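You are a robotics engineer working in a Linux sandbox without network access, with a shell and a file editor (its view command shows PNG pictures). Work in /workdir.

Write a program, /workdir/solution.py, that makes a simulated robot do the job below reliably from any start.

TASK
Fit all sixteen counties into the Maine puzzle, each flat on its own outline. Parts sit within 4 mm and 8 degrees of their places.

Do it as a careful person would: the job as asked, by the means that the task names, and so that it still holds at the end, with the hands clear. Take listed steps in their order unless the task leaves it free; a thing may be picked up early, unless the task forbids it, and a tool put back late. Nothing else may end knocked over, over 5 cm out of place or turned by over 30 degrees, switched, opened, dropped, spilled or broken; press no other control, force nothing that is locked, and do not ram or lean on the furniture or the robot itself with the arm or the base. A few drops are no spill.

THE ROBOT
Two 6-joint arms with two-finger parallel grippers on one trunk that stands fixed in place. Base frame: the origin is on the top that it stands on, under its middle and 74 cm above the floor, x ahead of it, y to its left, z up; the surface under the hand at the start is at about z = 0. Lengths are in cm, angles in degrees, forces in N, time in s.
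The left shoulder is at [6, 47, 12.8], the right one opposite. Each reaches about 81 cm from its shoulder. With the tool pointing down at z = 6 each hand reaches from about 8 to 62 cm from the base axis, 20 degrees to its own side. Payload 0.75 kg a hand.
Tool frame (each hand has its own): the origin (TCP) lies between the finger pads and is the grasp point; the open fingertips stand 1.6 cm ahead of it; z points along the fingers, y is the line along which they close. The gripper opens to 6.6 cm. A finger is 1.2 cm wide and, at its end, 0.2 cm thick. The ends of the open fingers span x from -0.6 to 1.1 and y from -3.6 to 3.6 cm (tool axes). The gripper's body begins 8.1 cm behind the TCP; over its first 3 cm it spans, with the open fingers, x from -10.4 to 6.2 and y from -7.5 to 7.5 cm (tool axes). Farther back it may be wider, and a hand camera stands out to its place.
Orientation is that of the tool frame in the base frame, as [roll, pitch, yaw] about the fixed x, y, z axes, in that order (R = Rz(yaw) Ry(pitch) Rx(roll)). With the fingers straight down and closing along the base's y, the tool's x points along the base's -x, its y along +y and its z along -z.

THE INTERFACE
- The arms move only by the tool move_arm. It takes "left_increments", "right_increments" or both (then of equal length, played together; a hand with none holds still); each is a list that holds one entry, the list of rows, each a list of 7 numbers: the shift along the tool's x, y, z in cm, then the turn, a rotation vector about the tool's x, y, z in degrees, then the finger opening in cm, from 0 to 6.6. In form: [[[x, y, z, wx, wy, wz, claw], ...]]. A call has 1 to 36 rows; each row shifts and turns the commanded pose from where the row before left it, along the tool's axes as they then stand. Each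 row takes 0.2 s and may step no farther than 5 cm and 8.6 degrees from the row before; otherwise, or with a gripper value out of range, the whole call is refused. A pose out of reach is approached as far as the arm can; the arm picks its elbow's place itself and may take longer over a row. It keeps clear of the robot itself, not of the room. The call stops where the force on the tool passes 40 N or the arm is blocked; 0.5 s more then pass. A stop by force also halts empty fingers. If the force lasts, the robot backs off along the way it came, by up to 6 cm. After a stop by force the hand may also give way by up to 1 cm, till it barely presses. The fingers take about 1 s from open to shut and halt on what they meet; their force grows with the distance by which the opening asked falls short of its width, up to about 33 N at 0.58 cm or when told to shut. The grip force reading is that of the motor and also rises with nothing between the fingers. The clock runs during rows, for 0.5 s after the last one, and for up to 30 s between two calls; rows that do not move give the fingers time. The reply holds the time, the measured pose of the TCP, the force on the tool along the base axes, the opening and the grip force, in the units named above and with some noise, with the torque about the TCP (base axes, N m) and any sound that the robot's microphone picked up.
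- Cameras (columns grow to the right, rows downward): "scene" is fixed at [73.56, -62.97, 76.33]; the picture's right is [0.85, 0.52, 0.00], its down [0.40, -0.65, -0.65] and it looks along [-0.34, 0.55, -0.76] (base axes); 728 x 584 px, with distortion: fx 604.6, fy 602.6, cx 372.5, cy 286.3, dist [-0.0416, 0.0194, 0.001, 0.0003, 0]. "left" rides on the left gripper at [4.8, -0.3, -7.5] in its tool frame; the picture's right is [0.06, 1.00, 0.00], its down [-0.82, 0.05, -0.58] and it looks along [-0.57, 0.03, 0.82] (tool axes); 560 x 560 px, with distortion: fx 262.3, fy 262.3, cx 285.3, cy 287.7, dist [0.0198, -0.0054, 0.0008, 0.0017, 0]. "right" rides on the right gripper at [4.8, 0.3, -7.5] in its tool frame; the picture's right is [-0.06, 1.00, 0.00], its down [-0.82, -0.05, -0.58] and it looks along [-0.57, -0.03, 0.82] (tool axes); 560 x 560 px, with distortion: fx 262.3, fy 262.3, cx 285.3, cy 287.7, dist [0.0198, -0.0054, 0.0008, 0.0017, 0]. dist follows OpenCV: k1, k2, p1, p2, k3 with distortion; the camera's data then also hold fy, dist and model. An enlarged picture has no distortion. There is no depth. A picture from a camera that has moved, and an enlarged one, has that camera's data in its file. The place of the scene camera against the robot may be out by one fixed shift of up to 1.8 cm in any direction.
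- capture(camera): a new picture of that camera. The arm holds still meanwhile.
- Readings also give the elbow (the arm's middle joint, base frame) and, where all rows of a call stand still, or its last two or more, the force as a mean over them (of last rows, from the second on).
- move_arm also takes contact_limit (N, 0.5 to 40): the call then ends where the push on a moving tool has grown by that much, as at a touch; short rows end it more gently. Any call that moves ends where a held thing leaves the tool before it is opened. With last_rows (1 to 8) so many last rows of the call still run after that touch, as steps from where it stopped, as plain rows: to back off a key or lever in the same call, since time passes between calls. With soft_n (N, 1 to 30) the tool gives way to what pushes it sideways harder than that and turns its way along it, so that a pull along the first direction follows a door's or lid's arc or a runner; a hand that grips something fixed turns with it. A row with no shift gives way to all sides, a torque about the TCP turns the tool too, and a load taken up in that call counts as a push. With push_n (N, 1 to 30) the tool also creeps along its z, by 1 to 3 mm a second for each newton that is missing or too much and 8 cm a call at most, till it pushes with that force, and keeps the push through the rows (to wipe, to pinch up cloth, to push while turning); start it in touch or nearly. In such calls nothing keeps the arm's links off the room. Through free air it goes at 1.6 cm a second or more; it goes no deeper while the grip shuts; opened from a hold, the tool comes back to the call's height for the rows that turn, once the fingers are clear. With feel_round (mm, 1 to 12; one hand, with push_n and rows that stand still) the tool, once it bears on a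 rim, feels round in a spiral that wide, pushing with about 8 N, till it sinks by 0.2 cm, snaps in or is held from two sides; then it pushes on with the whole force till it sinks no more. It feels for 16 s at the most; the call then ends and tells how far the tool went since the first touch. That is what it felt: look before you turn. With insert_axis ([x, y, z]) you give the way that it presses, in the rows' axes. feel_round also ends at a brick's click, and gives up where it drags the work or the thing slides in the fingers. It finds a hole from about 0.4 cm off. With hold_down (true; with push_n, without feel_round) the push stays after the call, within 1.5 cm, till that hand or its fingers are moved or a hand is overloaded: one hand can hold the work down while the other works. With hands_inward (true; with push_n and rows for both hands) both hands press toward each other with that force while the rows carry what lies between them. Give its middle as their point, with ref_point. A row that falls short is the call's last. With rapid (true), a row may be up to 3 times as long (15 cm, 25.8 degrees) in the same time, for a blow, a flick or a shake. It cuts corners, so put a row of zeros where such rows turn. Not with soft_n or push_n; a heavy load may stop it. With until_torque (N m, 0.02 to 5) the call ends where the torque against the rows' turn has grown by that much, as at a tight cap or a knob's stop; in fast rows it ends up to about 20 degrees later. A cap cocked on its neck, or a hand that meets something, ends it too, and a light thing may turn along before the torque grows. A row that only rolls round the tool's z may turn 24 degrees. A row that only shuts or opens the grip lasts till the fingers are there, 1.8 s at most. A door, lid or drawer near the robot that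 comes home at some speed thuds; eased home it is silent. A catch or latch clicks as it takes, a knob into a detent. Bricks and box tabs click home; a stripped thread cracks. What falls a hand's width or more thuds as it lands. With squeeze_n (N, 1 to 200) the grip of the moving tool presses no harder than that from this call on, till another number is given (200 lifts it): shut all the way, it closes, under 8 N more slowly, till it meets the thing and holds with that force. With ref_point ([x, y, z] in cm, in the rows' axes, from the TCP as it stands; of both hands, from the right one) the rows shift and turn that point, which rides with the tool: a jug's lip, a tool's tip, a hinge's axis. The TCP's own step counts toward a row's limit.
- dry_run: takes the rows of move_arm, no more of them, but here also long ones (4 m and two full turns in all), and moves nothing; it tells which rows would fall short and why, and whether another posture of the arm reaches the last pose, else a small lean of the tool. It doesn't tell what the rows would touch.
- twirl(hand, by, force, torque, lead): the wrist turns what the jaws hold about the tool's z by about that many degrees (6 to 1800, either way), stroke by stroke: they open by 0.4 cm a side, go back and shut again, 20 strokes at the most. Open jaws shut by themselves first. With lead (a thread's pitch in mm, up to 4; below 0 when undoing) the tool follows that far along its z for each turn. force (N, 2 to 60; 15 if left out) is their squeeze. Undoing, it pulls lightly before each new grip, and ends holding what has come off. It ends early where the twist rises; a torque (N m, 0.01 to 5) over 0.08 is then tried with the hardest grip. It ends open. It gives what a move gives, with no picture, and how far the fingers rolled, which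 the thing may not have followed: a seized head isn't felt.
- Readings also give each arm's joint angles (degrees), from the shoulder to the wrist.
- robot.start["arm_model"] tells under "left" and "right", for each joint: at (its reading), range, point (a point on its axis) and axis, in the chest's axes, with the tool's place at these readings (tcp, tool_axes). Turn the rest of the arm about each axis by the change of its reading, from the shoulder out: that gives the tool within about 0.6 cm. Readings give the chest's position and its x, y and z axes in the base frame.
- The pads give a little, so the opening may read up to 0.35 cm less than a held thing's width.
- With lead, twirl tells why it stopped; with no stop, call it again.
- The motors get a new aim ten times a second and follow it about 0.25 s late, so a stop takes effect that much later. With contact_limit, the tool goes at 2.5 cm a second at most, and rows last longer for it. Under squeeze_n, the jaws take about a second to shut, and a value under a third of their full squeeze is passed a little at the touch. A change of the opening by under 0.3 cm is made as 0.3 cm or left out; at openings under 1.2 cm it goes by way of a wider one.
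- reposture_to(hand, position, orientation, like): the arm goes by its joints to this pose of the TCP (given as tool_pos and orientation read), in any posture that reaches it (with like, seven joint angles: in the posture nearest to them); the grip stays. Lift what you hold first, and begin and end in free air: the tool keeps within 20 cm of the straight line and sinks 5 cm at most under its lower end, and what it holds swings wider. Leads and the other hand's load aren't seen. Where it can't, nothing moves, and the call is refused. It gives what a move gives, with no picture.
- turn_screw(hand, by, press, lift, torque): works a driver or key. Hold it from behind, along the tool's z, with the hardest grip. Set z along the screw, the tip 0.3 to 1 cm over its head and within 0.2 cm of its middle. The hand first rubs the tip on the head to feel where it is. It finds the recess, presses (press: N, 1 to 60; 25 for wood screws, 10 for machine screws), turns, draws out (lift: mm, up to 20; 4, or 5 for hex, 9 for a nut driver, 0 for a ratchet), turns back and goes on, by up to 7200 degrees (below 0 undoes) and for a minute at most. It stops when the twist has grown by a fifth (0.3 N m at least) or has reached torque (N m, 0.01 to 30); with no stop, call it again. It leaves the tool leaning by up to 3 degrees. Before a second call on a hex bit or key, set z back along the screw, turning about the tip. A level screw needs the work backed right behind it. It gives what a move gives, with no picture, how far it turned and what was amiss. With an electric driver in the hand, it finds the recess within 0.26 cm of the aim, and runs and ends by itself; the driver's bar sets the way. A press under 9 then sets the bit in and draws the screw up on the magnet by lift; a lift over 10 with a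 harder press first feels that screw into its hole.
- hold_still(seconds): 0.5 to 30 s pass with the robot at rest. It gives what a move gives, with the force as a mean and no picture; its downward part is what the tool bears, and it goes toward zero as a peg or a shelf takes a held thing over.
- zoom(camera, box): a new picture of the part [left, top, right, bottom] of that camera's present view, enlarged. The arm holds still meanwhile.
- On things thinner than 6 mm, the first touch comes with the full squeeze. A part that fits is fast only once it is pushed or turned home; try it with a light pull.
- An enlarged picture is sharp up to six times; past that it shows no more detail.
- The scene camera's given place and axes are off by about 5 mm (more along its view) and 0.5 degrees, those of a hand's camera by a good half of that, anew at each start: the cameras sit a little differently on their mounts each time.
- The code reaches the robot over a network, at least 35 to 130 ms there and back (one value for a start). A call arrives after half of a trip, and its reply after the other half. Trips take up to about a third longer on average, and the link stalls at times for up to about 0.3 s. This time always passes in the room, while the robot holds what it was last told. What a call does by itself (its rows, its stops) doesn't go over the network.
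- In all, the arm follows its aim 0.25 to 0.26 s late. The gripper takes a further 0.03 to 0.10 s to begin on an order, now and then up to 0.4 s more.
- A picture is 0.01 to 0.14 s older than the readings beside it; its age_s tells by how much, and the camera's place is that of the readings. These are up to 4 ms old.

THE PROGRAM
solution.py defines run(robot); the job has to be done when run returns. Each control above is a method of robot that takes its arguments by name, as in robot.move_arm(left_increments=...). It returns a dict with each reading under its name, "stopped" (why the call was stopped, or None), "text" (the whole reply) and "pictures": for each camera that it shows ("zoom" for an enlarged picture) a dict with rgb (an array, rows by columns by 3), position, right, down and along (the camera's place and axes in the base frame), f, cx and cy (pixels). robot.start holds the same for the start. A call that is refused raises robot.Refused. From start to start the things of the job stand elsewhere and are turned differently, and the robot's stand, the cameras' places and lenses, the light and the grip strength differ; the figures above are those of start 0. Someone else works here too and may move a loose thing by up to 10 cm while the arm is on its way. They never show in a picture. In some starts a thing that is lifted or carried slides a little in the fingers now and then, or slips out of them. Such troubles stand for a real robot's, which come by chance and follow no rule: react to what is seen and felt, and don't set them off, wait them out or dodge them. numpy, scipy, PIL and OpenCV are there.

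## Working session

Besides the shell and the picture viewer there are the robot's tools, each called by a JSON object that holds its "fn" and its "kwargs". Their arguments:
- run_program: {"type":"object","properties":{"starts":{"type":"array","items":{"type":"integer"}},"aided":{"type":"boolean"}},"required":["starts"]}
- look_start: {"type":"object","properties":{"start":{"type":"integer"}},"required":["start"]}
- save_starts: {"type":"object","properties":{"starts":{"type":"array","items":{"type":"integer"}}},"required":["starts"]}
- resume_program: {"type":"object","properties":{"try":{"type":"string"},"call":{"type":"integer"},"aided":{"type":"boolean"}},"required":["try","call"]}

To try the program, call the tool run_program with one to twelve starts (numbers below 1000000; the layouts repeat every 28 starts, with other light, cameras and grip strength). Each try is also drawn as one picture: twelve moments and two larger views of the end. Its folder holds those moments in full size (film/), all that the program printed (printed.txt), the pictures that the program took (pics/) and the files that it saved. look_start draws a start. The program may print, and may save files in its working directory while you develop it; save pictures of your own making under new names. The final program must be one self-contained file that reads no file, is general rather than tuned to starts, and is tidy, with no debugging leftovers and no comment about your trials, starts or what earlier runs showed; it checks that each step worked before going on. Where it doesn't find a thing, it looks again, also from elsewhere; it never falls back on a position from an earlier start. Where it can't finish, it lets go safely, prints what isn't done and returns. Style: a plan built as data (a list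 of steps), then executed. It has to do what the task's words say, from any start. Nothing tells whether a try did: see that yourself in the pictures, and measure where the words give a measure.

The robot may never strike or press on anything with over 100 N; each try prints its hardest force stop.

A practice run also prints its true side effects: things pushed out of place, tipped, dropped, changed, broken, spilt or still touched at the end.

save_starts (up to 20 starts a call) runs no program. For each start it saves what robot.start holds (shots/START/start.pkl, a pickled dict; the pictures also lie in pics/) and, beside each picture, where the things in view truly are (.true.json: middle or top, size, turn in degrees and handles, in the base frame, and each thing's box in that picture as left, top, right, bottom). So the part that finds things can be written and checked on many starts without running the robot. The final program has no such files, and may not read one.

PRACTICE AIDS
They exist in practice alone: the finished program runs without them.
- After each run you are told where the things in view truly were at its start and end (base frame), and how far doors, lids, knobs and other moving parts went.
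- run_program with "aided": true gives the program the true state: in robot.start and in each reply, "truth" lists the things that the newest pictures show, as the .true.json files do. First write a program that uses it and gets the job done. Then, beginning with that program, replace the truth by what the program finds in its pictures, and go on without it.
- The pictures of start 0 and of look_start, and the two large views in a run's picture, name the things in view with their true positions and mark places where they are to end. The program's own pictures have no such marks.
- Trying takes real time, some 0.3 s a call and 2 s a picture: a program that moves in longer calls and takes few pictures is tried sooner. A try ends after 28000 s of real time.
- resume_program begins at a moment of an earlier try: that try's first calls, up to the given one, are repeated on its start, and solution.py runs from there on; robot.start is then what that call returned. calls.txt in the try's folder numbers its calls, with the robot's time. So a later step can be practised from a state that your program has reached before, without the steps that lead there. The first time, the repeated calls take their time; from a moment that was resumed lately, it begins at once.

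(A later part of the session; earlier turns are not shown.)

```bash
cd /workdir && wc -l src/*.py && cat src/p5_place.py
```

```text
  223 src/p1_model.py
  349 src/p2_vision.py
  360 src/p3_arm.py
  102 src/p4_plan.py
  334 src/p5_place.py
  296 src/p6_job.py
 1664 total


# ------------------------------------------------------------------------------------------ the work area

PARKED = np.array([62.0, -35.0, 125.0, 0.0, 75.0, 0.0])
# Where a hand looks at the frame from: place (x toward its own side), lean, roll, heading of the lean.
FRAME_VIEWS = [((2, 10, 15), 15, 0, 0), ((6, 6, 10), 20, 80, 25), ((-4, 9, 9), 25, 160, 0), ((2, -3, 9), 35, 150, -20),
               ((8, 0, 8), 5, -80, 0), ((3, 4, 8), 30, -155, 35), ((-1, 12, 7), 5, -30, 0), ((20, 6, 16), 15, 20, 0)]
MAT_VIEW = ((30, 8, 16), 5, 0, 0)
LOOKOUTS = np.array([(25, 0, 80, 0, 85, 0), (48, 10, 68, 0, 85, 0), (0, 5, 75, 0, 85, 0), (55, -25, 105, 0, 100, 90)])
TABLE = np.array([-60.0, -25.0]), np.array([60.0, 46.0])
WHOLE_FRAME = at_height(1.15 * FRAME, FRAME_TOP)
# The share of its edges that a piece has to show.
FLAWLESS, SURE, DOUBTFUL, GLIMPSED = 0.88, 0.74, 0.55, 0.4


class Workplace:
    """What lies where, and the ways of finding that out."""

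    def __init__(self, robot):
        self.scene = Camera(robot, "scene")
        self.arms = {hand: Arm(robot, hand) for hand in ("right", "left")}
        self.pieces = {name: Piece(name) for name in LEANINGS}
        self.frame = np.eye(4)

    def others(self, piece=None):
        return [other for other in self.pieces.values() if other is not piece and other.pose is not None]

    def near(self, piece, T, margin):
        return [other for other in self.others(piece)
                if np.linalg.norm(other.pose[:2, 3] - T[:2, 3]) < piece.radius + other.radius + margin]

    def beside(self, piece):
        return list(filter(self.lies_in_recess, self.near(piece, piece.pose, 4)))

    def loads(self):
        return [arm.load for arm in self.arms.values() if arm.load]

    def in_frame(self, piece):
        return inverse(self.frame) @ piece.pose

    def height_over_floor(self, piece):
        """How far the highest point of the piece's underside lies over the floor of the frame."""
        return apply(piece.pose, at_height(piece.outline, 0))[:, 2].max() - FLOOR

    def is_over_frame(self, piece):
        return signed_distance(FRAME, self.in_frame(piece)[:3, 3]) < 0

    def lies_in_recess(self, piece):
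        return (piece.found and piece not in self.loads() and self.height_over_floor(piece) < 0.3
                and signed_distance(RIM, self.in_frame(piece)[:3, 3]) < 0)

    def is_seated(self, piece):
        error = step_between(piece.home, self.in_frame(piece))
        return self.lies_in_recess(piece) and np.linalg.norm(error[3:5]) < 0.3 and abs(error[2]) < 5

    def is_nearly_there(self, piece):
        return (piece.found and self.height_over_floor(piece) < 0.45
                and alike(piece.goal, self.in_frame(piece), 10, 6, 0.5))

    def ground(self, points):
        """The height on which a piece would lie at each point."""
        local = apply(inverse(self.frame), points)
        return np.select([signed_distance(RIM, local) < 0, signed_distance(FRAME, local) < 0,
                          signed_distance(MAT, points) < 0], [FLOOR, FRAME_TOP, MAT_TOP], 0.0)

    def lies_level(self, piece, T, margin):
        """Whether the piece at T keeps off the others and has its middle on the highest ground under it."""
        outline = piece.footprint(T)
        under = self.ground(at_height(sample_outline(grown(outline, margin), 0.5, 0)[0], 0))
        gaps = (min(signed_distance(outline, other).min(), signed_distance(other, outline).min())
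                for other in map(Piece.footprint, self.near(piece, T, 2 * margin)))
        return self.ground(knob_solid(T, margin)).min() >= under.max() and all(gap > 2 * margin for gap in gaps)

    def mind_heights(self):
        """Has the hands travel over the highest knob, and well over that while a piece is lost."""
        tops = [knob_solid(piece.pose, 0)[:, 2].max() + 0.9 if piece.found else SAFE_HEIGHT + 4
                for piece in self.pieces.values()]
        for arm in self.arms.values():
            arm.safe_height = max(SAFE_HEIGHT, *tops)

    def make_way(self, arm=None):
        for other in self.arms.values():
            if other is not arm and np.abs(other.joints - PARKED).max() > 8:
                other.travel(PARKED)

    # Views.

    def look(self, camera, points=None):
        """A view less what the arms cover."""
        reply = camera.shoot(points)
        for arm in self.arms.values():
            arm.take(reply)
        view = View(reply["pictures"]["zoom"], camera.pose, camera.gains)
        return view.without([solid for arm in self.arms.values()
                             for solid in (arm.solids()[:2] if camera is arm.camera else arm.solids(0.2))])

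    def view_of(self, piece, view, T):
        """The view less the knobs of the pieces near T and less what a hand holds, other than this piece."""
        knobs = [knob_solid(other.pose) for other in self.near(piece, T, 4) if other.found]
        held = [(load, load.pose) for load in self.loads() if load is not piece]
        return view.without(knobs).without_pieces(held, 0.2)

    def fit_piece(self, piece, views, spread):
        """A fit near the piece's known pose. A poor one may have caught on wrong edges, so then others are tried."""
        edges, views = piece_edges(piece), [self.view_of(piece, view, piece.pose) for view in views]
        fit = Fit(edges, views, piece.pose, spread, (0.3,) + FINE)
        if fit.share > FLAWLESS or fit.in_view < 15:
            return fit
        starts = [(piece.pose, reaches + FINE) for reaches in ((), (0.6, 0.4, 0.3), (1.2, 0.8, 0.5, 0.3))]
        starts += [(shifted(piece.pose, 0.18 * way), FINE) for way in np.vstack([np.eye(3), -np.eye(3)])
                   if np.abs(way) @ spread[3:] > 0.1]
        best = max((Fit(edges, views, T, spread, reaches) for T, reaches in starts), key=lambda other: other.count)
        return best if best.count > 1.05 * fit.count + 2 else fit

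    def refit_flat(self, piece, views):
        """Refines the pose of a piece that lies in the recess; tells whether it is seen there."""
        piece.pose = flat_pose(*piece.pose[:2, 3], FLOOR, yaw_of(piece.pose))
        fit = self.fit_piece(piece, views, (0.001, 0.001, 2, 0.15, 0.15, 0.001))
        note('      flat', piece.name, fit.count, round(fit.share, 2), step_between(piece.pose, fit.pose)[2:5], step_between(self.frame @ piece.goal, fit.pose)[2:5]) if np.abs(step_between(piece.pose, fit.pose)[3:5]).max() > .04 or (fit.share < .65 and fit.in_view > 25) else 0  #D
        if fit.good(0.65, 25):
            piece.pose = fit.pose
        piece.last_share = fit.share  #D
        return fit.good(0.65, 25)

    # The frame.

    def move_frame(self, T):
        """Notes the frame's new pose; what lies in it goes along."""
        for piece in filter(self.lies_in_recess, self.others()):
            piece.pose = T @ self.in_frame(piece)
        self.frame = T

    def fit_frame(self, view, guess, reaches):
        placed = [(piece, guess @ self.in_frame(piece) if self.lies_in_recess(piece) else piece.pose)
                  for piece in self.others() if piece.found]
        return Fit(frame_edges, [view.without_pieces(placed, 0.15)], guess, (0.001, 0.001, 3, 1, 1, 0.001), reaches)

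    def track_frame(self):
        """Finds the frame again with the scene camera; tells whether it does."""
        view = self.look(self.scene, apply(self.frame, WHOLE_FRAME))
        fit = self.fit_frame(view, self.frame, (0.6, 0.45, 0.3, 0.15, 0.1))
        if not fit.good(0.6, 60):
            rough, _ = spot_frame(self.look(self.scene), self.frame[:2, 3] - 15, self.frame[:2, 3] + 15)
            view = self.look(self.scene, apply(rough, WHOLE_FRAME))
            fit = self.fit_frame(view, rough, (1.5, 0.8, 0.4, 0.2, 0.12, 0.1))
        note('track', fit.count, round(fit.share, 2), step_between(self.frame, fit.pose)[2:5])  #D
        if fit.good(0.6, 60):
            self.move_frame(fit.pose)
        return fit.good(0.6, 60)

    # The pieces.

    def identify(self, piece, camera, around, share=SURE, count=25):
        """Looks closely near that point; tells whether the piece is there: level, on other pieces or askew.

        A poor match will do where it agrees with what was seen before.
        """
        level = pose(position=[*around[:2], self.ground(around)])
        view = self.view_of(piece, self.look(camera, piece.surroundings(2, level)), level)
        fit = recognise(view, piece, [level], 1.2)
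        note('identify', piece.name, camera.name, fit and (fit.count, round(fit.share, 2), brief(fit.pose)), pic=(view, [(piece, fit.pose)] if fit else []))  #D
        if fit and not (fit.good(DOUBTFUL, count) and self.lies_level(piece, fit.pose, 0.15)):
            fit = recognise(view, piece, [level], 5)
            note('   loose', fit.count, round(fit.share, 2), brief(fit.pose))  #D
            if not fit.good(0.9, count):
                planes = [lifted(level, height) for height in (THICKNESS, 1.6, KNOB_TOP) if camera is not self.scene]
                planes += [stepped(level, [*np.degrees(0.7 / piece.radius) * rot("z", heading)[:, 0], 0, 0, 0.35])
                           for heading in range(0, 360, 45)]
                askew = recognise(view, piece, planes, 5)
                note('   askew', askew and (askew.count, round(askew.share, 2), brief(askew.pose)))  #D
                if askew and askew.good(max(0.85, fit.share + 0.08), count):
                    fit = askew
        if fit and piece.found and alike(piece.pose, fit.pose, 8, 5, 0.6):
            share = GLIMPSED
        piece.found = fit is not None and fit.good(share, count)
        if piece.found:
            piece.pose = fit.pose
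        return piece.found

    def search(self, camera, pieces, share=SURE):
        """Seeks the pieces in all that the camera shows, the large ones first; returns those not found."""
        view = self.look(camera) if pieces else None
        for piece in sorted(pieces, key=lambda piece: -piece.area):
            known = [(other, other.pose) for other in self.others() if other.found and other.colour == piece.colour]
            count = 0.4 * len(sample_outline(piece.outline, EDGE_PITCH, 0.1)[0])
            guesses = spot_piece(view.without_pieces(known, 0.1), piece, *TABLE, MAT_TOP, 0.2, 3)
            for guess in guesses + [piece.pose] * (piece.pose is not None and camera is self.scene):
                if self.identify(piece, camera, guess[:3, 3], share, count):
                    break
        return [piece for piece in pieces if not piece.found]

    def find(self, pieces):
        """Seeks the pieces with the scene camera, then from above with the hands' cameras; tells if all are found.

        At last a doubtful match will do, since the hand looks again before it takes hold.
        """
        self.make_way()
        self.track_frame()
        missing = self.search(self.scene, self.search(self.scene, pieces, FLAWLESS))
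        for lookout, arm in itertools.product(LOOKOUTS, self.arms.values()):
            if missing:
                self.make_way(arm)
                arm.order = WIDE_OPEN
                arm.travel(np.float64(lookout))
                missing = self.search(arm.camera, missing)
        if missing:
            self.make_way()
            missing = self.search(self.scene, missing, DOUBTFUL)
        for piece in missing:
            piece.pose = None
        return not missing

    def resight(self, arm, piece, spread):
        """Refines the piece's pose with the hand's camera; tells whether it is seen there."""
        view = self.look(arm.camera, piece.surroundings(1))
        fit = self.fit_piece(piece, [view], spread)
        note('resight', piece.name, fit.count, round(fit.share, 2), step_between(piece.pose, fit.pose), pic=(view, [(piece, fit.pose)]))  #D
        seen = fit.good(DOUBTFUL, 10) or fit.good(GLIMPSED, 30)
        if seen:
            piece.pose = fit.pose
        return seen

    def look_round(self, piece):
        """The scene camera's view of the piece; brings the frame and the pieces beside it up to date by that."""
        view = self.look(self.scene, piece.surroundings(4))
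        fit = self.fit_frame(view, self.frame, FINE)
        note('frame', fit.count, round(fit.share, 2), step_between(self.frame, fit.pose)[2:5])  #D
        if fit.good(0.7, 100):
            self.move_frame(fit.pose)
        elif fit.in_view > 30 and fit.share < 0.5:
            self.track_frame()
        for other in self.beside(piece):
            self.refit_flat(other, [view])
        return view

    def look_down(self, arm, piece):
        """The hand camera's view of the piece; corrects the arm's model by the puzzle round it."""
        view = self.look(arm.camera)
        rest, edges = view.without_pieces([(piece, piece.pose)], 0.25), puzzle_edges(self.beside(piece), self.frame)
        fits = []
        for doubt in (0.12, 0.4, 0.9):
            spread, reaches = [1.7 * doubt] * 3 + [doubt] * 3, (2 * doubt + 0.1, doubt + 0.12) + FINE
            fits.append(locate_camera([rest], self.frame, spread, reaches, edges))
            if fits[-1].good(0.8, 100):
                break
        fit = max(fits, key=lambda fit: fit.count)
        note('camera', fit.count, round(fit.share, 2), step_between(view.pose, fit.pose), 'elbow', round(arm.joints[2]), *([len(fits)] if len(fits) > 1 else []))  #D
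        if fit.good(0.55, 25):
            view.pose = fit.pose
            arm.correct(fit.pose)
        return view

    def measure(self, arm, piece, share=DOUBTFUL):
        """Refines the pose of a piece over the puzzle with two cameras; tells whether it is seen there."""
        wide, close = self.look_round(piece), self.look_down(arm, piece)
        for views in ([close, wide], [close]):
            fit = self.fit_piece(piece, views, (2, 2, 3, 0.2, 0.2, 0.2))
            note('piece', len(views), fit.count, round(fit.share, 2), 'vs goal', step_between(self.frame @ piece.goal, fit.pose), 'change', step_between(piece.pose, fit.pose), pic=(close, [(piece, fit.pose)]))  #D
            if fit.good(share, 5 if arm.load else 20):
                note(pic=(wide, [(piece, fit.pose)]))  #D
                piece.pose = fit.pose
                if arm.load:
                    arm.held = inverse(arm.tool) @ piece.pose
                return True
        note(pic=(wide, [(piece, fit.pose)]))  #D
        return False

    def inspect(self, arm, piece):
        if not self.measure(arm, piece):
            raise Setback(f"{piece.name} is not where it should be")

    # Grasps and free places.

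    def obstacles(self, piece):
        """Balls for the knobs and corners of the other pieces, the frame's edge and the robot's trunk."""
        balls = [[*point, 0] for point in apply(self.frame, at_height(sample_outline(FRAME, 1.0, 0)[0], FRAME_TOP))]
        for other in self.others(piece):
            balls += [[*apply(other.pose, z * UP), 0.6] for z in (1.3, 2.2)]
            balls += [[*corner, 0] for corner in apply(other.pose, at_height(other.outline, THICKNESS))]
        balls += [[*apply(self.arms["right"].base, z * UP), 10.0] for z in range(0, 31, 5)]
        return np.array(balls)

    def costs(self, arm, piece, T, opening, grasps=GRASPS):
        balls = self.obstacles(piece)
        return np.array([grasp_cost(arm, T @ grasp, opening, balls) for grasp in grasps])

    def fitting_costs(self, arm, piece):
        """How awkward each grasp is for lowering the piece, sliding it to its goal and watching it meanwhile."""
        goal, entry = self.frame @ piece.goal, self.frame @ self.way_in(piece)[0]
        costs = np.maximum(*(self.costs(arm, piece, T, TIGHT_OPENING) for T in (goal, entry)))
        for k in np.flatnonzero(np.isfinite(costs)):
            scene_eye = apply(inverse(goal @ GRASPS[k]), self.scene.pose[:3, 3])
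            costs[k] += hiding_cost(piece, GRASPS[k], arm.mount[:3, 3], scene_eye)
        return costs

    def free_places(self, piece, arms):
        """Level poses for the piece, apart from the others, those first that are handy for these arms."""
        spots = grid_points((-42, -12), (43, 37), 3, 0).reshape(-1, 3)
        ahead = apply(inverse(arms[0].base), spots)[:, 0]
        spots = spots[(ahead > 24) & (spots[:, 1] > -MAT_HALF[1])]
        strain = sum((np.linalg.norm((spots - arm.root)[:, :2], axis=1) - 42) ** 2 for arm in arms)
        for spot in spots[np.argsort(strain)]:
            for yaw in range(0, 360, 30):
                T = flat_pose(*spot[:2], self.ground(spot), yaw)
                if self.lies_level(piece, T, 0.9):
                    yield T

    def choose(self, piece):
        """An arm, a grasp and, if it cannot well take the piece straight home, a place to set it down on the way."""
        arms = list(self.arms.values())
        picks = {arm: 0.4 * self.costs(arm, piece, piece.pose, TIGHT_OPENING + 0.4) + failure_costs(piece, arm)
                 for arm in arms}
        puts = {arm: self.fitting_costs(arm, piece) + 0.5 * failure_costs(piece, arm) for arm in arms}
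        options = [((picks[arm] + puts[arm]).min(), arm, (picks[arm] + puts[arm]).argmin(), None) for arm in arms]
        first, second = (min(arms, key=lambda arm: costs[arm].min()) for costs in (picks, puts))
        detour = 2.5
        if min(option[0] for option in options) > picks[first].min() + puts[second].min() + detour:
            firsts, seconds = np.argsort(picks[first])[:30:3], np.argsort(puts[second])[:30:3]
            for T in itertools.islice(self.free_places(piece, (first, second)), 100):
                there, back = (costs[arm][best] + 0.4 * self.costs(arm, piece, T, PICK_OPENING, GRASPS[best])
                               for arm, costs, best in ((first, picks, firsts), (second, puts, seconds)))
                options.append((there.min() + back.min() + detour, first, firsts[there.argmin()], T))
        cost, arm, index, place = min(options, key=lambda option: option[0])
        note('=====', piece.name, arm.hand, 'lean', round(tilt_of(GRASPS[index] @ pose(POINTING_DOWN))), 'cost', round(cost, 1), place is not None and brief(place))  #D
        if not np.isfinite(cost):
            piece.found = False
            raise Setback(f"no hand can take {piece.name} where it lies")
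        return arm, GRASPS[index], place

    def way_in(self, piece, moved=None):
        """The way in between the others as they lie, or as they would with one of them moved to its goal."""
        return way_in(piece, [other.footprint(other.goal if other is moved else self.in_frame(other))
                              for other in self.others(piece) if other.found])
```

```bash
cd /workdir && cat src/p3_arm.py
```

```text
# -------------------------------------------------------------------------------------------------- arms

UPPER_ARM, FOREARM, HAND = 30.59, 30.0, 20.0
ELBOW_KINK = 11.31
WRIST_TO_TOOL = rot("y", 90)
POINTING_DOWN = rot("y", 180)
JOINT_LOW = np.array([-165, -98, ELBOW_KINK + 9, -160, 8, -166])
JOINT_HIGH = np.array([76, 66, 172, 160, 121, 166])
JOINT_JITTER = np.array([0.07, 0.10, 0.12, 0.06, 0.06, 0.06])
# How far off the model may be: joint zeros, the arm's foot (turn, shift), the camera on its mount (turn, shift).
MODEL_SPREAD = np.array([4.0] * 6 + [1.0] * 3 + [1.5] * 3 + [0.4] * 3 + [0.3] * 3)
WIDE_OPEN, EMPTY_WIDTH = 6.6, 0.45
SAFE_HEIGHT = FLOOR + KNOB_TOP + 1.0


def finger_solids(opening):
    solids = []
    for side in (-1, 1):
        inner = side * opening / 2
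        solids.append(np.vstack([box((-0.55, 0.75), (inner, inner + side * 0.25), [1.75]),
                                 box((-2.3, 2.3), (inner, inner + side * 2.7), [-4.5]),
                                 box((-2.3, 2.3), (inner, inner + side * 2.7), [-8.0])]))
    return solids


BODY_SOLIDS = [box((-2.4, 2.4), (-7.5, 7.5), (-7.6, -11)), box((-4, 4), (-4.5, 4.5), (-8, -20)),
               np.vstack([box([4.0], (-1.3, 1.3), (-6.9, -10)), box([5.7], (-1.3, 1.3), [-6.8]),
                          box([6.9], (-1.3, 1.3), (-8.5, -10))]),
               np.vstack([box([-2], (-3, 3), (-9, -15)), box([-10.4], (-3, 3), (-10.5, -15)),
                          box([-7], (-3, 3), [-8.1])])]


def jacobian(pose_at, q):
    now = pose_at(q)
    return np.array([step_between(now, pose_at(q + 0.01 * row)) / 0.01 for row in np.eye(6)]).T


def picture_pose(picture):
    u, _, v = np.linalg.svd(np.array([picture["right"], picture["down"], picture["along"]]).T)
    return pose(u @ v, picture["position"])


class Camera:
    """Takes undistorted pictures of the whole view or of a part of it."""

    def __init__(self, robot, name):
        self.robot, self.name = robot, name
        picture = robot.start["pictures"][name]
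        self.focal, self.centre = picture["f"], np.array([picture["cx"], picture["cy"]])
        self.size = np.array(picture["rgb"].shape[1::-1])
        self.gains = np.ones(3)
        self.pose = picture_pose(picture)

    def pixels(self, points):
        local = apply(inverse(self.pose), points)
        return self.focal * local[..., :2] / np.maximum(local[..., 2:], 0.5) + self.centre

    def shoot(self, points=None):
        """Takes a picture of everything, or an enlarged one of the points, with at most 45 pixels to a centimetre."""
        middle, half = self.size / 2, self.size / 2
        if points is not None:
            most = np.clip(45 * np.linalg.norm(points.mean(0) - self.pose[:3, 3]) / self.focal, 1, 6)
            pixels = np.clip(self.pixels(points), 0, self.size)
            half = half * np.clip((1.1 * np.ptp(pixels, axis=0) / self.size).max(), 1 / most, 1)
            middle = np.clip((pixels.min(0) + pixels.max(0)) / 2, half, self.size - half)
        corners = [int(round(value)) for value in (*(middle - half), *(middle + half))]
        return self.robot.zoom(camera=self.name, box=corners)

    def balance(self, view, T=np.eye(4)):
        """Sets the colour gains so that the mat, which lies at T, comes out grey; tells whether it is in view."""
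        pixels = view.project(apply(T, MAT_SPOTS))[None]
        colours = view.colours(pixels)[view.shows(pixels)] + 1
        if len(colours) < 50:
            return False
        odds = colours / np.maximum(WHITE - colours, 1)
        darker = colours.max(1) <= np.percentile(colours.max(1), 70)
        self.gains = self.gains * np.median((odds[:, 1:2] / odds)[darker], 0)
        return True


class Arm:
    """One arm: its kinematic model, corrected by what its camera sees, and moves that allow for friction."""

    def __init__(self, robot, hand):
        self.robot, self.hand = robot, hand
        self.side = 1 if hand == "right" else -1
        self.shoulder = np.array([6.0, -47.0 * self.side, 12.8])
        self.camera = Camera(robot, hand)
        self.mount = inverse(self.read_pose(robot.start)) @ self.camera.pose
        self.base = np.eye(4)
        self.errors = np.zeros(18)
        self.foot, self.drift = np.eye(4), np.eye(4)
        self.sightings = []
        self.order, self.safe_height = WIDE_OPEN, SAFE_HEIGHT
        self.load, self.held, self.taken_at = None, np.eye(4), None
        self.take(robot.start)
        self.aim, self.aim_known = self.joints.copy(), False
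        self.bias, self.usual_bias = np.zeros(6), np.zeros(6)

    # The model.

    def read_pose(self, reply):
        angles = reply[self.hand + "_orientation"]
        return pose(Rotation.from_euler("xyz", angles, degrees=True).as_matrix(), reply[self.hand + "_tool_pos"])

    def take(self, reply):
        """Merges the readings of the joints and of the tool's pose."""
        q = np.delete(reply[self.hand + "_joint angles"], 2)
        weights = 1 / np.array([0.03] * 3 + [0.008] * 3)
        slopes = jacobian(lambda joints: self.links(joints)[2], q) * weights[:, None]
        miss = step_between(self.links(q)[2], self.read_pose(reply)) * weights
        self.joints = q + np.linalg.solve(slopes.T @ slopes + np.eye(6) / 0.04 ** 2, slopes.T @ miss)
        self.width = reply[self.hand + "_width"]
        self.refresh()

    def refresh(self):
        self.foot = self.drift @ self.footing(self.errors)
        self.camera.pose = self.drift @ self.camera_at(self.joints, self.errors)
        if self.load:
            self.load.pose = self.tool @ self.held

    def links(self, q):
        """The elbow, the wrist and the tool's pose in the robot's frame, by the uncorrected model."""
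        waist = rot("z", self.side * q[0])
        forearm = waist @ rot("y", q[1] + q[2] - 90)
        elbow = self.shoulder + UPPER_ARM * (waist @ rot("y", q[1] + ELBOW_KINK - 90))[:, 0]
        wrist = elbow + FOREARM * forearm[:, 0]
        axes = forearm @ rot("x", self.side * q[3]) @ rot("y", q[4]) @ rot("x", self.side * q[5]) @ WRIST_TO_TOOL
        return elbow, wrist, pose(axes, wrist + HAND * axes[:, 2])

    def solve(self, T):
        wrist = T[:3, 3] - HAND * T[:3, 2] - self.shoulder
        span = np.linalg.norm(wrist)
        if not 2 < span < UPPER_ARM + FOREARM:
            return None
        waist, rise = np.degrees([np.arctan2(wrist[1], wrist[0]), np.arcsin(wrist[2] / span)])
        upper, lower = (np.degrees(np.arccos((a * a + span * span - b * b) / (2 * a * span)))
                        for a, b in ((UPPER_ARM, FOREARM), (FOREARM, UPPER_ARM)))
        m = (rot("z", waist) @ rot("y", lower - rise)).T @ T[:3, :3] @ WRIST_TO_TOOL.T
        twist, bend, roll = np.degrees([np.arctan2(m[1, 0], -m[2, 0]), np.arccos(np.clip(m[0, 0], -1, 1)),
                                        np.arctan2(m[0, 1], m[0, 2])])
        return np.array([self.side * waist, 90 - ELBOW_KINK - rise - upper, ELBOW_KINK + upper + lower,
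                         self.side * twist, bend, self.side * roll])

    def footing(self, errors):
        return stepped(self.base @ pose(position=self.shoulder), errors[6:12]) @ pose(position=-self.shoulder)

    def camera_at(self, q, errors):
        return stepped(self.footing(errors) @ self.links(q + errors[:6])[2] @ self.mount, errors[12:])

    def tool_at(self, q):
        return self.foot @ self.links(q + self.errors[:6])[2]

    @property
    def tool(self):
        return self.tool_at(self.joints)

    @property
    def root(self):
        return apply(self.foot, self.shoulder)

    def joints_for(self, T, slack=0.0):
        """The joint readings at which the tool truly stands at T, or None if it cannot."""
        q = self.solve(inverse(self.foot) @ T)
        if q is not None:
            q = q - self.errors[:6]
            if np.all(q > JOINT_LOW - slack) and np.all(q < JOINT_HIGH + slack):
                return q
        return None

    def joints_to_bring(self, target):
        """The joint readings at which the load, or else the knob between the fingers, is at the target."""
        q = self.joints_for(target @ inverse(self.held), 3.0)
        if q is None:
            raise Setback("out of reach")
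        return q

    def leaning(self, position, lean, roll, aside=0.0):
        """A tool pose that points away from the shoulder by lean and is rolled about its own axis."""
        outward = np.asarray(position) - self.root
        heading = np.degrees(np.arctan2(outward[1], outward[0])) + aside
        return pose(rot("z", heading) @ rot("y", -lean) @ POINTING_DOWN @ rot("z", roll), position)

    def solids(self, margin=0.1):
        """Convex solids that hold the gripper and the arm."""
        elbow, wrist, _ = self.links(self.joints + self.errors[:6])
        foot = self.shoulder * [1, 1, 0]
        chain = apply(self.foot, [foot, self.shoulder, elbow, wrist])
        pad = box((-1, 1), (-1, 1), (-1, 1))
        parts = [apply(self.tool, (solid[:, None] + margin * pad).reshape(-1, 3))
                 for solid in finger_solids(self.width) + BODY_SOLIDS]
        return parts + [np.vstack([a + 4.5 * pad, b + 4.5 * pad]) for a, b in zip(chain, chain[1:])]

    def correct(self, camera_pose):
        """Shifts the model so that the camera stands where it was found to be. This lasts until the arm travels on."""
        self.drift = camera_pose @ inverse(self.camera_at(self.joints, self.errors))
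        self.refresh()

    def learn(self, fit):
        """Adds a camera pose that was found on the frame, and fits the model to all of them."""
        spread = np.linalg.inv(fit.information + 1e-3 * np.eye(6)) + np.diag([0.03 ** 2] * 3 + [0.012 ** 2] * 3)
        self.sightings.append((self.joints.copy(), fit.pose, np.linalg.cholesky(np.linalg.inv(spread)).T))

        def misses(errors):
            return np.concatenate([weight @ step_between(seen, self.camera_at(q, errors))
                                   for q, seen, weight in self.sightings] + [errors / MODEL_SPREAD])

        self.errors = least_squares(misses, self.errors, x_scale=MODEL_SPREAD).x
        self.refresh()

    # Moves.

    def leverage(self, q):
        """How far out the weight hangs from the shoulder and from the elbow, in arm's lengths."""
        elbow, wrist, tool = self.links(q)
        weight = 0.35 * elbow + 0.65 * (wrist + 6 * tool[:3, 2])
        outward = rot("z", self.side * q[0])[:, 0]
        return (weight - self.shoulder) @ outward / 50, (weight - elbow) @ outward / 25

    def sag(self, q):
        shoulder, elbow = self.leverage(q)
        return np.array([0, -1.4 * shoulder, -0.45 * elbow, 0, 0, 0])

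    def friction(self, q):
        return np.array([0.36, 0.25 + 0.75 * max(self.leverage(q)[0], 0.2), 0.36, 0.14, 0.16, 0.3])

    def send(self, aims, stride=3.5):
        """Takes the commanded joints through these values."""
        rows, before, last = [], self.links(self.aim)[2], self.aim
        for aim in aims:
            for count in itertools.count(1):
                poses = [before] + [self.links(q)[2] for q in np.linspace(last, aim, count + 1)[1:]]
                steps = np.array([step_between(a, b) for a, b in zip(poses, poses[1:])])
                if (np.linalg.norm(steps[:, :3], axis=1).max() < 8.0
                        and np.linalg.norm(steps[:, 3:], axis=1).max() < stride):
                    break
            rows += [[*map(float, step[3:]), *map(float, step[:3]), self.order] for step in steps]
            before, last = poses[-1], aim
        rows.append([0.0] * 6 + [self.order])
        for first in range(0, len(rows), 36):
            reply = self.robot.move_arm(**{self.hand + "_increments": [rows[first:first + 36]]})
            self.take(reply)
            if self.load and self.width < EMPTY_WIDTH:
                self.load.found, self.load = False, None
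                self.break_off("the piece slipped out")
            if reply["stopped"] or "out of reach" in reply["text"]:
                note('SHORT', [(k, v) for k, v in reply.items() if 'reach' in k], self.joints)  #D
                self.break_off(reply["stopped"] or "the hand falls short")
        self.aim = last

    def break_off(self, trouble):
        """Ends a move that has gone wrong, after which the commanded pose is no longer known."""
        self.aim, self.aim_known, self.bias = self.joints.copy(), False, self.usual_bias.copy()
        raise Setback(trouble)

    def drive(self, path, stride=3.5, free=True):
        """Takes the joints through these readings, leading each by its friction; one that stays is left slack.

        What else the joints lag by is learnt from moves in free air. That changes as the command travels.
        """
        before, aims = self.joints, []
        for q in path:
            aims.append(q + self.sag(q) + self.friction(q) * np.sign(q - before))
            way, before = np.sign(q - before), q
        change = step_between(self.links(self.aim)[2], self.links(aims[-1] + self.bias)[2])
        travel = np.linalg.norm(change[3:]) + 0.5 * np.linalg.norm(change[:3])
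        self.bias = self.usual_bias + np.exp(-travel / 1.5) * (self.bias - self.usual_bias)
        start = self.joints
        self.send([aim + self.bias for aim in aims], stride)
        if free:
            lead, band = self.aim - self.joints - self.sag(self.joints), self.friction(self.joints)
            sliding = (way * (self.joints - start) > 0.07) | (np.abs(self.joints - start) > 2)
            stuck = np.where(way * (path[-1] - self.joints) > 0, lead - 0.85 * way * band,
                             np.clip(self.bias, lead - band, lead + band))
            self.bias = np.where(sliding & (way != 0), lead - way * band, stuck)
            if np.abs(self.bias).max() > 5:
                note('BIAS', self.bias, self.joints)  #D
                self.break_off("the arm does not follow")
            self.usual_bias += 0.1 * np.clip(self.bias - self.usual_bias, -1, 1) * sliding

    def reposture(self, q):
        """Goes to these joint readings by an absolute order, after which the commanded pose is known."""
        T = self.links(q)[2]
        angles = Rotation.from_matrix(T[:3, :3]).as_euler("xyz", degrees=True)
        self.take(self.robot.reposture_to(hand=self.hand, position=T[:3, 3].tolist(), orientation=angles.tolist(),
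                                          like=np.insert(q, 2, 0).tolist()))
        self.aim, self.aim_known, self.bias = q, True, self.usual_bias.copy()

    def lowest(self, q):
        """The height of the lowest point of the gripper and its load at these joint readings."""
        points = finger_solids(self.order) + BODY_SOLIDS
        if self.load:
            points.append(apply(self.held, at_height(self.load.outline, 0)))
        return apply(self.tool_at(q), np.vstack(points))[:, 2].min()

    def clear(self, q, extra=0.0):
        """These joint readings, changed if need be so that the gripper and its load are above the safe height."""
        rise = self.safe_height + extra - self.lowest(q)
        if rise <= 0:
            return q
        straight = self.joints_for(lifted(self.tool_at(q), rise), 3.0)
        if straight is not None and straight[2] > JOINT_LOW[2] + 6 and np.abs(straight - q).max() < 4 * rise + 2:
            return straight
        reach = np.linalg.norm((self.tool_at(q)[:3, 3] - self.root)[:2])
        return q - np.eye(6)[1] * np.degrees(rise / max(reach, 15))

    def rise(self, extra=0.0):
        if self.lowest(self.joints) < self.safe_height + extra - 0.3:
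            self.drive([self.clear(self.joints, extra)], 1.5)

    def travel(self, goal):
        """Rises clear of the knobs and goes across to above the goal: joint readings, or a pose for the load."""
        if not self.aim_known:
            self.rise(1.5)
            self.reposture(self.joints + self.sag(self.joints))
        self.drift = np.eye(4)
        self.refresh()
        start, end = self.clear(self.joints), self.clear(goal if goal.ndim == 1 else self.joints_to_bring(goal))
        path = [self.clear(joints) for joints in np.linspace(start, end, 2 + int(np.abs(end - start).max() / 12))]
        self.drive(path[0 if self.lowest(self.joints) < self.safe_height else 1:], 4.0)

    def error(self, target):
        """The step that takes the load, or else the knob between the fingers, to the target."""
        return step_between(self.tool @ self.held, target)

    def move(self, target, stride=3.5, free=True):
        self.drive([self.joints_to_bring(target)], stride, free)

    def nudge(self, target, tolerance, free=True):
        """One step toward the target, by the joints that bring it nearest.

        Each joint that has to move adds some jitter, so those that are not needed stay put.
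        """
        wanted = self.error(target) / tolerance
        slopes = jacobian(lambda q: self.tool_at(q) @ self.held, self.joints) / np.array(tolerance)[:, None]
        options = []
        for chosen in itertools.product((False, True), repeat=6):
            used = slopes * chosen
            change = np.linalg.solve(used.T @ used + 0.05 * np.eye(6), used.T @ wanted) * chosen
            cost = np.sum((used @ change - wanted) ** 2) + np.sum((used * JOINT_JITTER) ** 2)
            options.append((cost if any(chosen) else np.inf, tuple(change)))
        self.drive([self.joints + min(options)[1]], 0.5, free)

    def settle(self, target, tolerance, tries, level=True):
        """Nudges until the error lies within the tolerance. A tilt takes all joints, so it is put right first."""
        if level and np.any(np.abs(self.error(target)[:2]) > tolerance[:2]):
            self.move(target, 0.5)
        for _ in range(tries):
            note('   e', self.error(target))  #D
            if np.all(np.abs(self.error(target)[2:]) < tolerance[2:]):
                break
            self.nudge(target, tolerance)
        if np.linalg.norm(self.error(target)[3:]) > 0.8:
            raise Setback("something holds the hand off")

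    def grip(self, opening):
        self.order = opening
        self.send([])
```

```bash
cd /workdir && cat src/p6_job.py
```

```text
# ------------------------------------------------------------------------------------------------ the job

class Job(Workplace):
    """The steps of the plan. Each tells whether it worked, or raises a Setback."""

    # Setting up.

    def park(self):
        for arm in self.arms.values():
            arm.order = WIDE_OPEN
            arm.travel(PARKED) if arm.aim_known else arm.reposture(PARKED)
        return all(np.abs(arm.joints - PARKED).max() < 8 for arm in self.arms.values())

    def find_frame(self):
        """Finds the frame, takes it for the world's origin and places the scene camera against it."""
        view = self.look(self.scene)
        ahead = apply(self.arms["right"].base, (42, 0, 0))[:2]
        frame, _ = spot_frame(view, ahead - 25, ahead + 25)
        self.scene.balance(view, frame)
        self.scene.pose = inverse(frame) @ self.scene.pose
        for arm in self.arms.values():
            arm.base = inverse(frame) @ arm.base
            arm.refresh()
        given = self.scene.pose
        view = self.look(self.scene, WHOLE_FRAME)
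        self.scene.pose = locate_camera([view], self.frame, [2] * 6, (1.5, 0.8, 0.4, 0.2, 0.12, 0.1)).pose
        quarters = [self.look(self.scene, at_height(FRAME / 2 + corner / 2, FRAME_TOP)) for corner in FRAME]
        fit = locate_camera(quarters, self.frame, [2] * 6, (0.15, 0.1, 0.07))
        self.scene.pose = fit.pose if fit.good(0.7, 200) else given
        return fit.good(0.7, 200)

    def view_from(self, arm, place, lean, roll, aside):
        """What the hand's camera shows from that place over the frame, or None if the hand does not get there."""
        place = apply(self.frame, np.multiply(place, (-arm.side, 1, 1)))
        poses = (arm.leaning(place, lean + more, arm.side * roll, arm.side * aside) for more in range(0, 40, 5))
        q = next((q for q in map(arm.joints_for, poses) if q is not None), None)
        if q is None:
            return None
        self.make_way(arm)
        with contextlib.suppress(Setback):
            arm.travel(q)
        return self.look(arm.camera)

    def balance(self, hand):
        """Takes the colour cast out of the hand's camera."""
        view = self.view_from(self.arms[hand], *MAT_VIEW)
        note('balance', hand, pic=(view, []))  #D
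        return view is not None and self.arms[hand].camera.balance(view)

    def calibrate(self, hand):
        """Looks at the frame from several sides to learn where the hand truly is."""
        arm = self.arms[hand]
        note('gains', arm.camera.gains, self.scene.gains)  #D
        for viewpoint in FRAME_VIEWS:
            view = self.view_from(arm, *viewpoint)
            if view is None or not self.track_frame():
                continue
            reaches = (3, 2.2, 1.5, 1, 0.6, 0.35, 0.2, 0.12, 0.1)[0 if len(arm.sightings) < 3 else 2:]
            fit = locate_camera([view], self.frame, [4] * 3 + [2] * 3, reaches)
            note('calib', hand, fit.count, round(fit.share, 2), step_between(view.pose, fit.pose))  #D
            if fit.good(0.8, 150):
                arm.learn(fit)
        return len(arm.sightings) >= 5

    def survey(self):
        return self.find([piece for piece in self.pieces.values() if not piece.found])

    # Handling.

    def approach(self, arm, piece, grasp):
        """Brings the open hand over the piece and looks whether that still lies as it did."""
        self.mind_heights()
        self.make_way(arm)
        balls = self.obstacles(piece)
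        arm.order = next((opening for opening in (PICK_OPENING, 2.6, 2.2)
                          if gripper_gap(piece.pose @ grasp, opening, balls) > 0.4), TIGHT_OPENING)
        arm.held, arm.aim_known, expected = inverse(grasp), False, piece.pose
        arm.travel(piece.pose)
        piece.seated = False
        if not (self.is_over_frame(piece) and self.measure(arm, piece, SURE)
                or self.identify(piece, arm.camera, piece.pose[:3, 3])):
            raise Setback(f"{piece.name} is gone")
        if not alike(expected, piece.pose, 15, 20, 2):
            raise Setback(f"{piece.name} lies otherwise than it did")

    def pick(self, arm, piece, grasp):
        """Takes the piece by its knob."""
        self.approach(arm, piece, grasp)
        arm.move(lifted(piece.pose, 1.8))
        arm.settle(lifted(piece.pose, 1.8), (3, 3, 4, 0.2, 0.2, 0.5), 4)
        if not (self.is_over_frame(piece) and self.measure(arm, piece, SURE)
                or self.resight(arm, piece, (1.5, 1.5, 5, 0.4, 0.4, 0.3))):
            raise Setback(f"{piece.name} is not seen between the fingers")
        arm.move(piece.pose, 0.6)
        arm.settle(piece.pose, (2, 2, 4, 0.15, 0.12, 0.17), 5)
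        note('at grasp', arm.error(piece.pose))  #D
        arm.grip(0.0)
        note('width', arm.width)  #D
        if not EMPTY_WIDTH < arm.width < 1.5:
            piece.found = False
            raise Setback(f"the fingers missed the knob of {piece.name}")
        arm.load, arm.held, arm.taken_at = piece, inverse(arm.tool) @ piece.pose, arm.joints
        arm.held[1, 3] = inverse(grasp)[1, 3]
        piece.pose = arm.tool @ arm.held

    def carry(self, arm, target):
        """Takes the load to above the target and measures how it sits in the hand there."""
        arm.travel(target)
        if self.resight(arm, arm.load, (2, 2, 5, 0.2, 0.2, 0.2)):
            arm.held = inverse(arm.tool) @ arm.load.pose

    def release(self, arm):
        """Opens the fingers a little and rises clear of the knobs."""
        arm.load = None
        arm.grip(TIGHT_OPENING)
        arm.rise()

    def set_down(self, arm, place):
        self.carry(arm, place)
        arm.move(lifted(place, 0.6))
        arm.settle(lifted(place, 0.6), (2, 2, 5, 0.3, 0.3, 0.3), 3)
        with contextlib.suppress(Setback):
            arm.move(place, 0.4, free=False)
        self.release(arm)

    def set_aside(self, arm):
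        """Sets the load down on a free place, or failing that where it was taken from."""
        piece, grasp = arm.load, inverse(arm.held)
        places = itertools.islice(self.free_places(piece, [arm]), 200)
        with contextlib.suppress(Setback):
            self.set_down(arm, min(places, key=lambda T: self.costs(arm, piece, T, PICK_OPENING, [grasp])[0]))
        if arm.load:
            with contextlib.suppress(Setback):
                arm.travel(arm.taken_at)
                arm.drive([arm.taken_at], 0.5, free=False)

    def free_hands(self):
        """Lets go of what a hand still holds: at its goal if it has got there, or else out of the way."""
        for arm in self.arms.values():
            if arm.load and not self.is_nearly_there(arm.load):
                self.set_aside(arm)
            if arm.order < TIGHT_OPENING:
                self.release(arm)
        return True

    def lower(self, arm, piece):
        """Sinks the piece into the recess where it has most room."""
        self.carry(arm, self.frame @ self.way_in(piece)[0])
        if not self.track_frame():
            raise Setback("the frame is not seen")
        tilt = np.degrees(0.12 / piece.radius)
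        for _ in range(3):
            above = self.frame @ lifted(self.way_in(piece)[0], 1.45)
            arm.move(above)
            arm.settle(above, (tilt, tilt, 1.0, 0.15, 0.15, 0.25), 4)
            self.inspect(arm, piece)
            entry, space = self.way_in(piece)
            note('way in', entry[:2, 3] - piece.goal[:2, 3], round(space, 2))  #D
            if space < -0.15:
                raise Setback(f"there is no room for {piece.name}")
            slack = np.clip(0.4 * space, 0.04, 0.1)
            tolerance = (tilt, tilt, np.degrees(0.7 * slack / piece.radius), slack, slack, 0.15)
            arm.settle(self.frame @ lifted(entry, 1.0), tolerance, 10)
            note('hover', arm.error(self.frame @ lifted(entry, 1.0)))  #D
            for _ in range(3):
                sunk = self.frame @ lifted(entry, HOVER)
                for _ in range(4):
                    arm.nudge(sunk, tolerance, free=False)
                    note('lowered', arm.error(sunk))  #D
                    if arm.error(sunk)[5] > -0.15:
                        break
                self.inspect(arm, piece)
                if self.height_over_floor(piece) < 0.45:
                    return
        raise Setback(f"{piece.name} does not go in")

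    def slide(self, arm, piece):
        """Slides the piece to its goal, just over the floor; loose neighbours give way to it."""
        tilt = np.degrees(0.12 / piece.radius)
        tolerance = np.array([tilt, tilt, np.degrees(0.05 / piece.radius), 0.04, 0.04, 0.1])
        for _ in range(2):
            target = self.frame @ lifted(piece.goal, HOVER)
            if np.all(np.abs(arm.error(target)[2:]) < 1.6 * tolerance[2:]):
                break
            arm.settle(target, tolerance, 6, level=False)
            self.inspect(arm, piece)

    def place(self, piece):
        """Brings the piece to its goal, by way of a free place if need be; tells whether it lies there."""
        for _ in range(3):
            if not piece.found and not self.find([piece]):
                return False
            arm, grasp, stopover = self.choose(piece)
            piece.failures.append((arm, grasp))
            self.pick(arm, piece, grasp)
            if stopover is not None:
                self.set_down(arm, stopover)
                piece.failures.pop()
                continue
            if self.is_nearly_there(piece):
                self.inspect(arm, piece)
            else:
                self.lower(arm, piece)
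            self.slide(arm, piece)
            self.release(arm)
            self.inspect(arm, piece)
            piece.seated = self.is_seated(piece)
            break
        if piece.seated:
            piece.failures.clear()
        return piece.seated

    def make_room(self, piece):
        """Sets right the neighbours that narrow the piece's place most."""
        lost = [other for other in self.near(piece, self.frame @ piece.home, 0.5) if not other.found]
        if lost:
            self.find(lost)
        for _ in range(2):
            space = self.way_in(piece)[1]
            if space > 0.06:
                return
            gains = {other: self.way_in(piece, other)[1] - space
                     for other in self.near(piece, self.frame @ piece.home, 0.5)}
            note('room', round(space, 3), {other.name: round(gain, 3) for other, gain in gains.items() if gain > .003})  #D
            other = max(gains, key=gains.get, default=None)
            if other is None or gains[other] < 0.012:
                return
            self.place(other)

    def fit(self, name):
        piece = self.pieces[name]
        if not piece.seated:
            if piece.failures:
                self.review()
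            if not self.is_nearly_there(piece):
                self.make_room(piece)
            self.place(piece)
        return piece.seated

    def seems_seated(self, piece):
        seen = self.refit_flat(piece, [self.look(self.scene, piece.surroundings(1))])
        note('review', piece.name, round(piece.last_share, 2), seen, self.is_seated(piece), step_between(piece.home, self.in_frame(piece))[2:5])  #D
        return seen and self.is_seated(piece)

    def review(self):
        """Looks the puzzle over with the scene camera; a piece that seems out of place gets a look from close by."""
        self.make_way()
        self.track_frame()
        for piece in [piece for piece in self.pieces.values() if piece.seated and not self.seems_seated(piece)]:
            piece.seated = False
            with contextlib.suppress(Setback):
                arm, grasp, _ = self.choose(piece)
                self.approach(arm, piece, grasp)
                piece.seated = self.is_seated(piece)
            note('second look', piece.name, piece.seated)  #D
        if all(map(self.lies_in_recess, self.pieces.values())):
            for piece in self.pieces.values():
                piece.goal = piece.home
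        return True


# A step that fits a county does nothing where that one is in place, so each round also mends what came before.
FITTING = [("fit", name) for name in LEANINGS]
PLAN = [("park",), ("find_frame",),
        ("balance", "right"), ("calibrate", "right"), ("balance", "left"), ("calibrate", "left"), ("survey",),
        *FITTING[:7], ("review",), *FITTING[:13], ("review",),
        *FITTING, ("review",), *FITTING, ("review",), *FITTING, ("park",)]
ESSENTIAL = {"find_frame", "calibrate"}
TRIES = 4


def carry_out(robot, job, step, arguments):
    """Tries a step until it works, each time with empty hands; tells whether it did."""
    for _ in range(TRIES):
        try:
            if job.free_hands() and getattr(job, step)(*arguments):
                return True
        except (Setback, robot.Refused) as trouble:
            print(f"{' '.join([step, *arguments])}: {trouble}")
            note('SETBACK', step, *arguments, trouble)  #D
    return False


def run(robot):
    job = Job(robot)
    start_log(robot, job)  #D
    for step, *arguments in PLAN:
        done = carry_out(robot, job, step, arguments)
        note('STEP', step, *arguments, done, round(robot.clock))  #D
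        if not done and step in ESSENTIAL:
            print(f"Stopped: the step {step} does not work.")
            break
    left_out = [piece.name for piece in job.pieces.values() if not piece.seated]
    print("Not in place: " + ", ".join(left_out) if left_out else "All sixteen counties are in place.")
```

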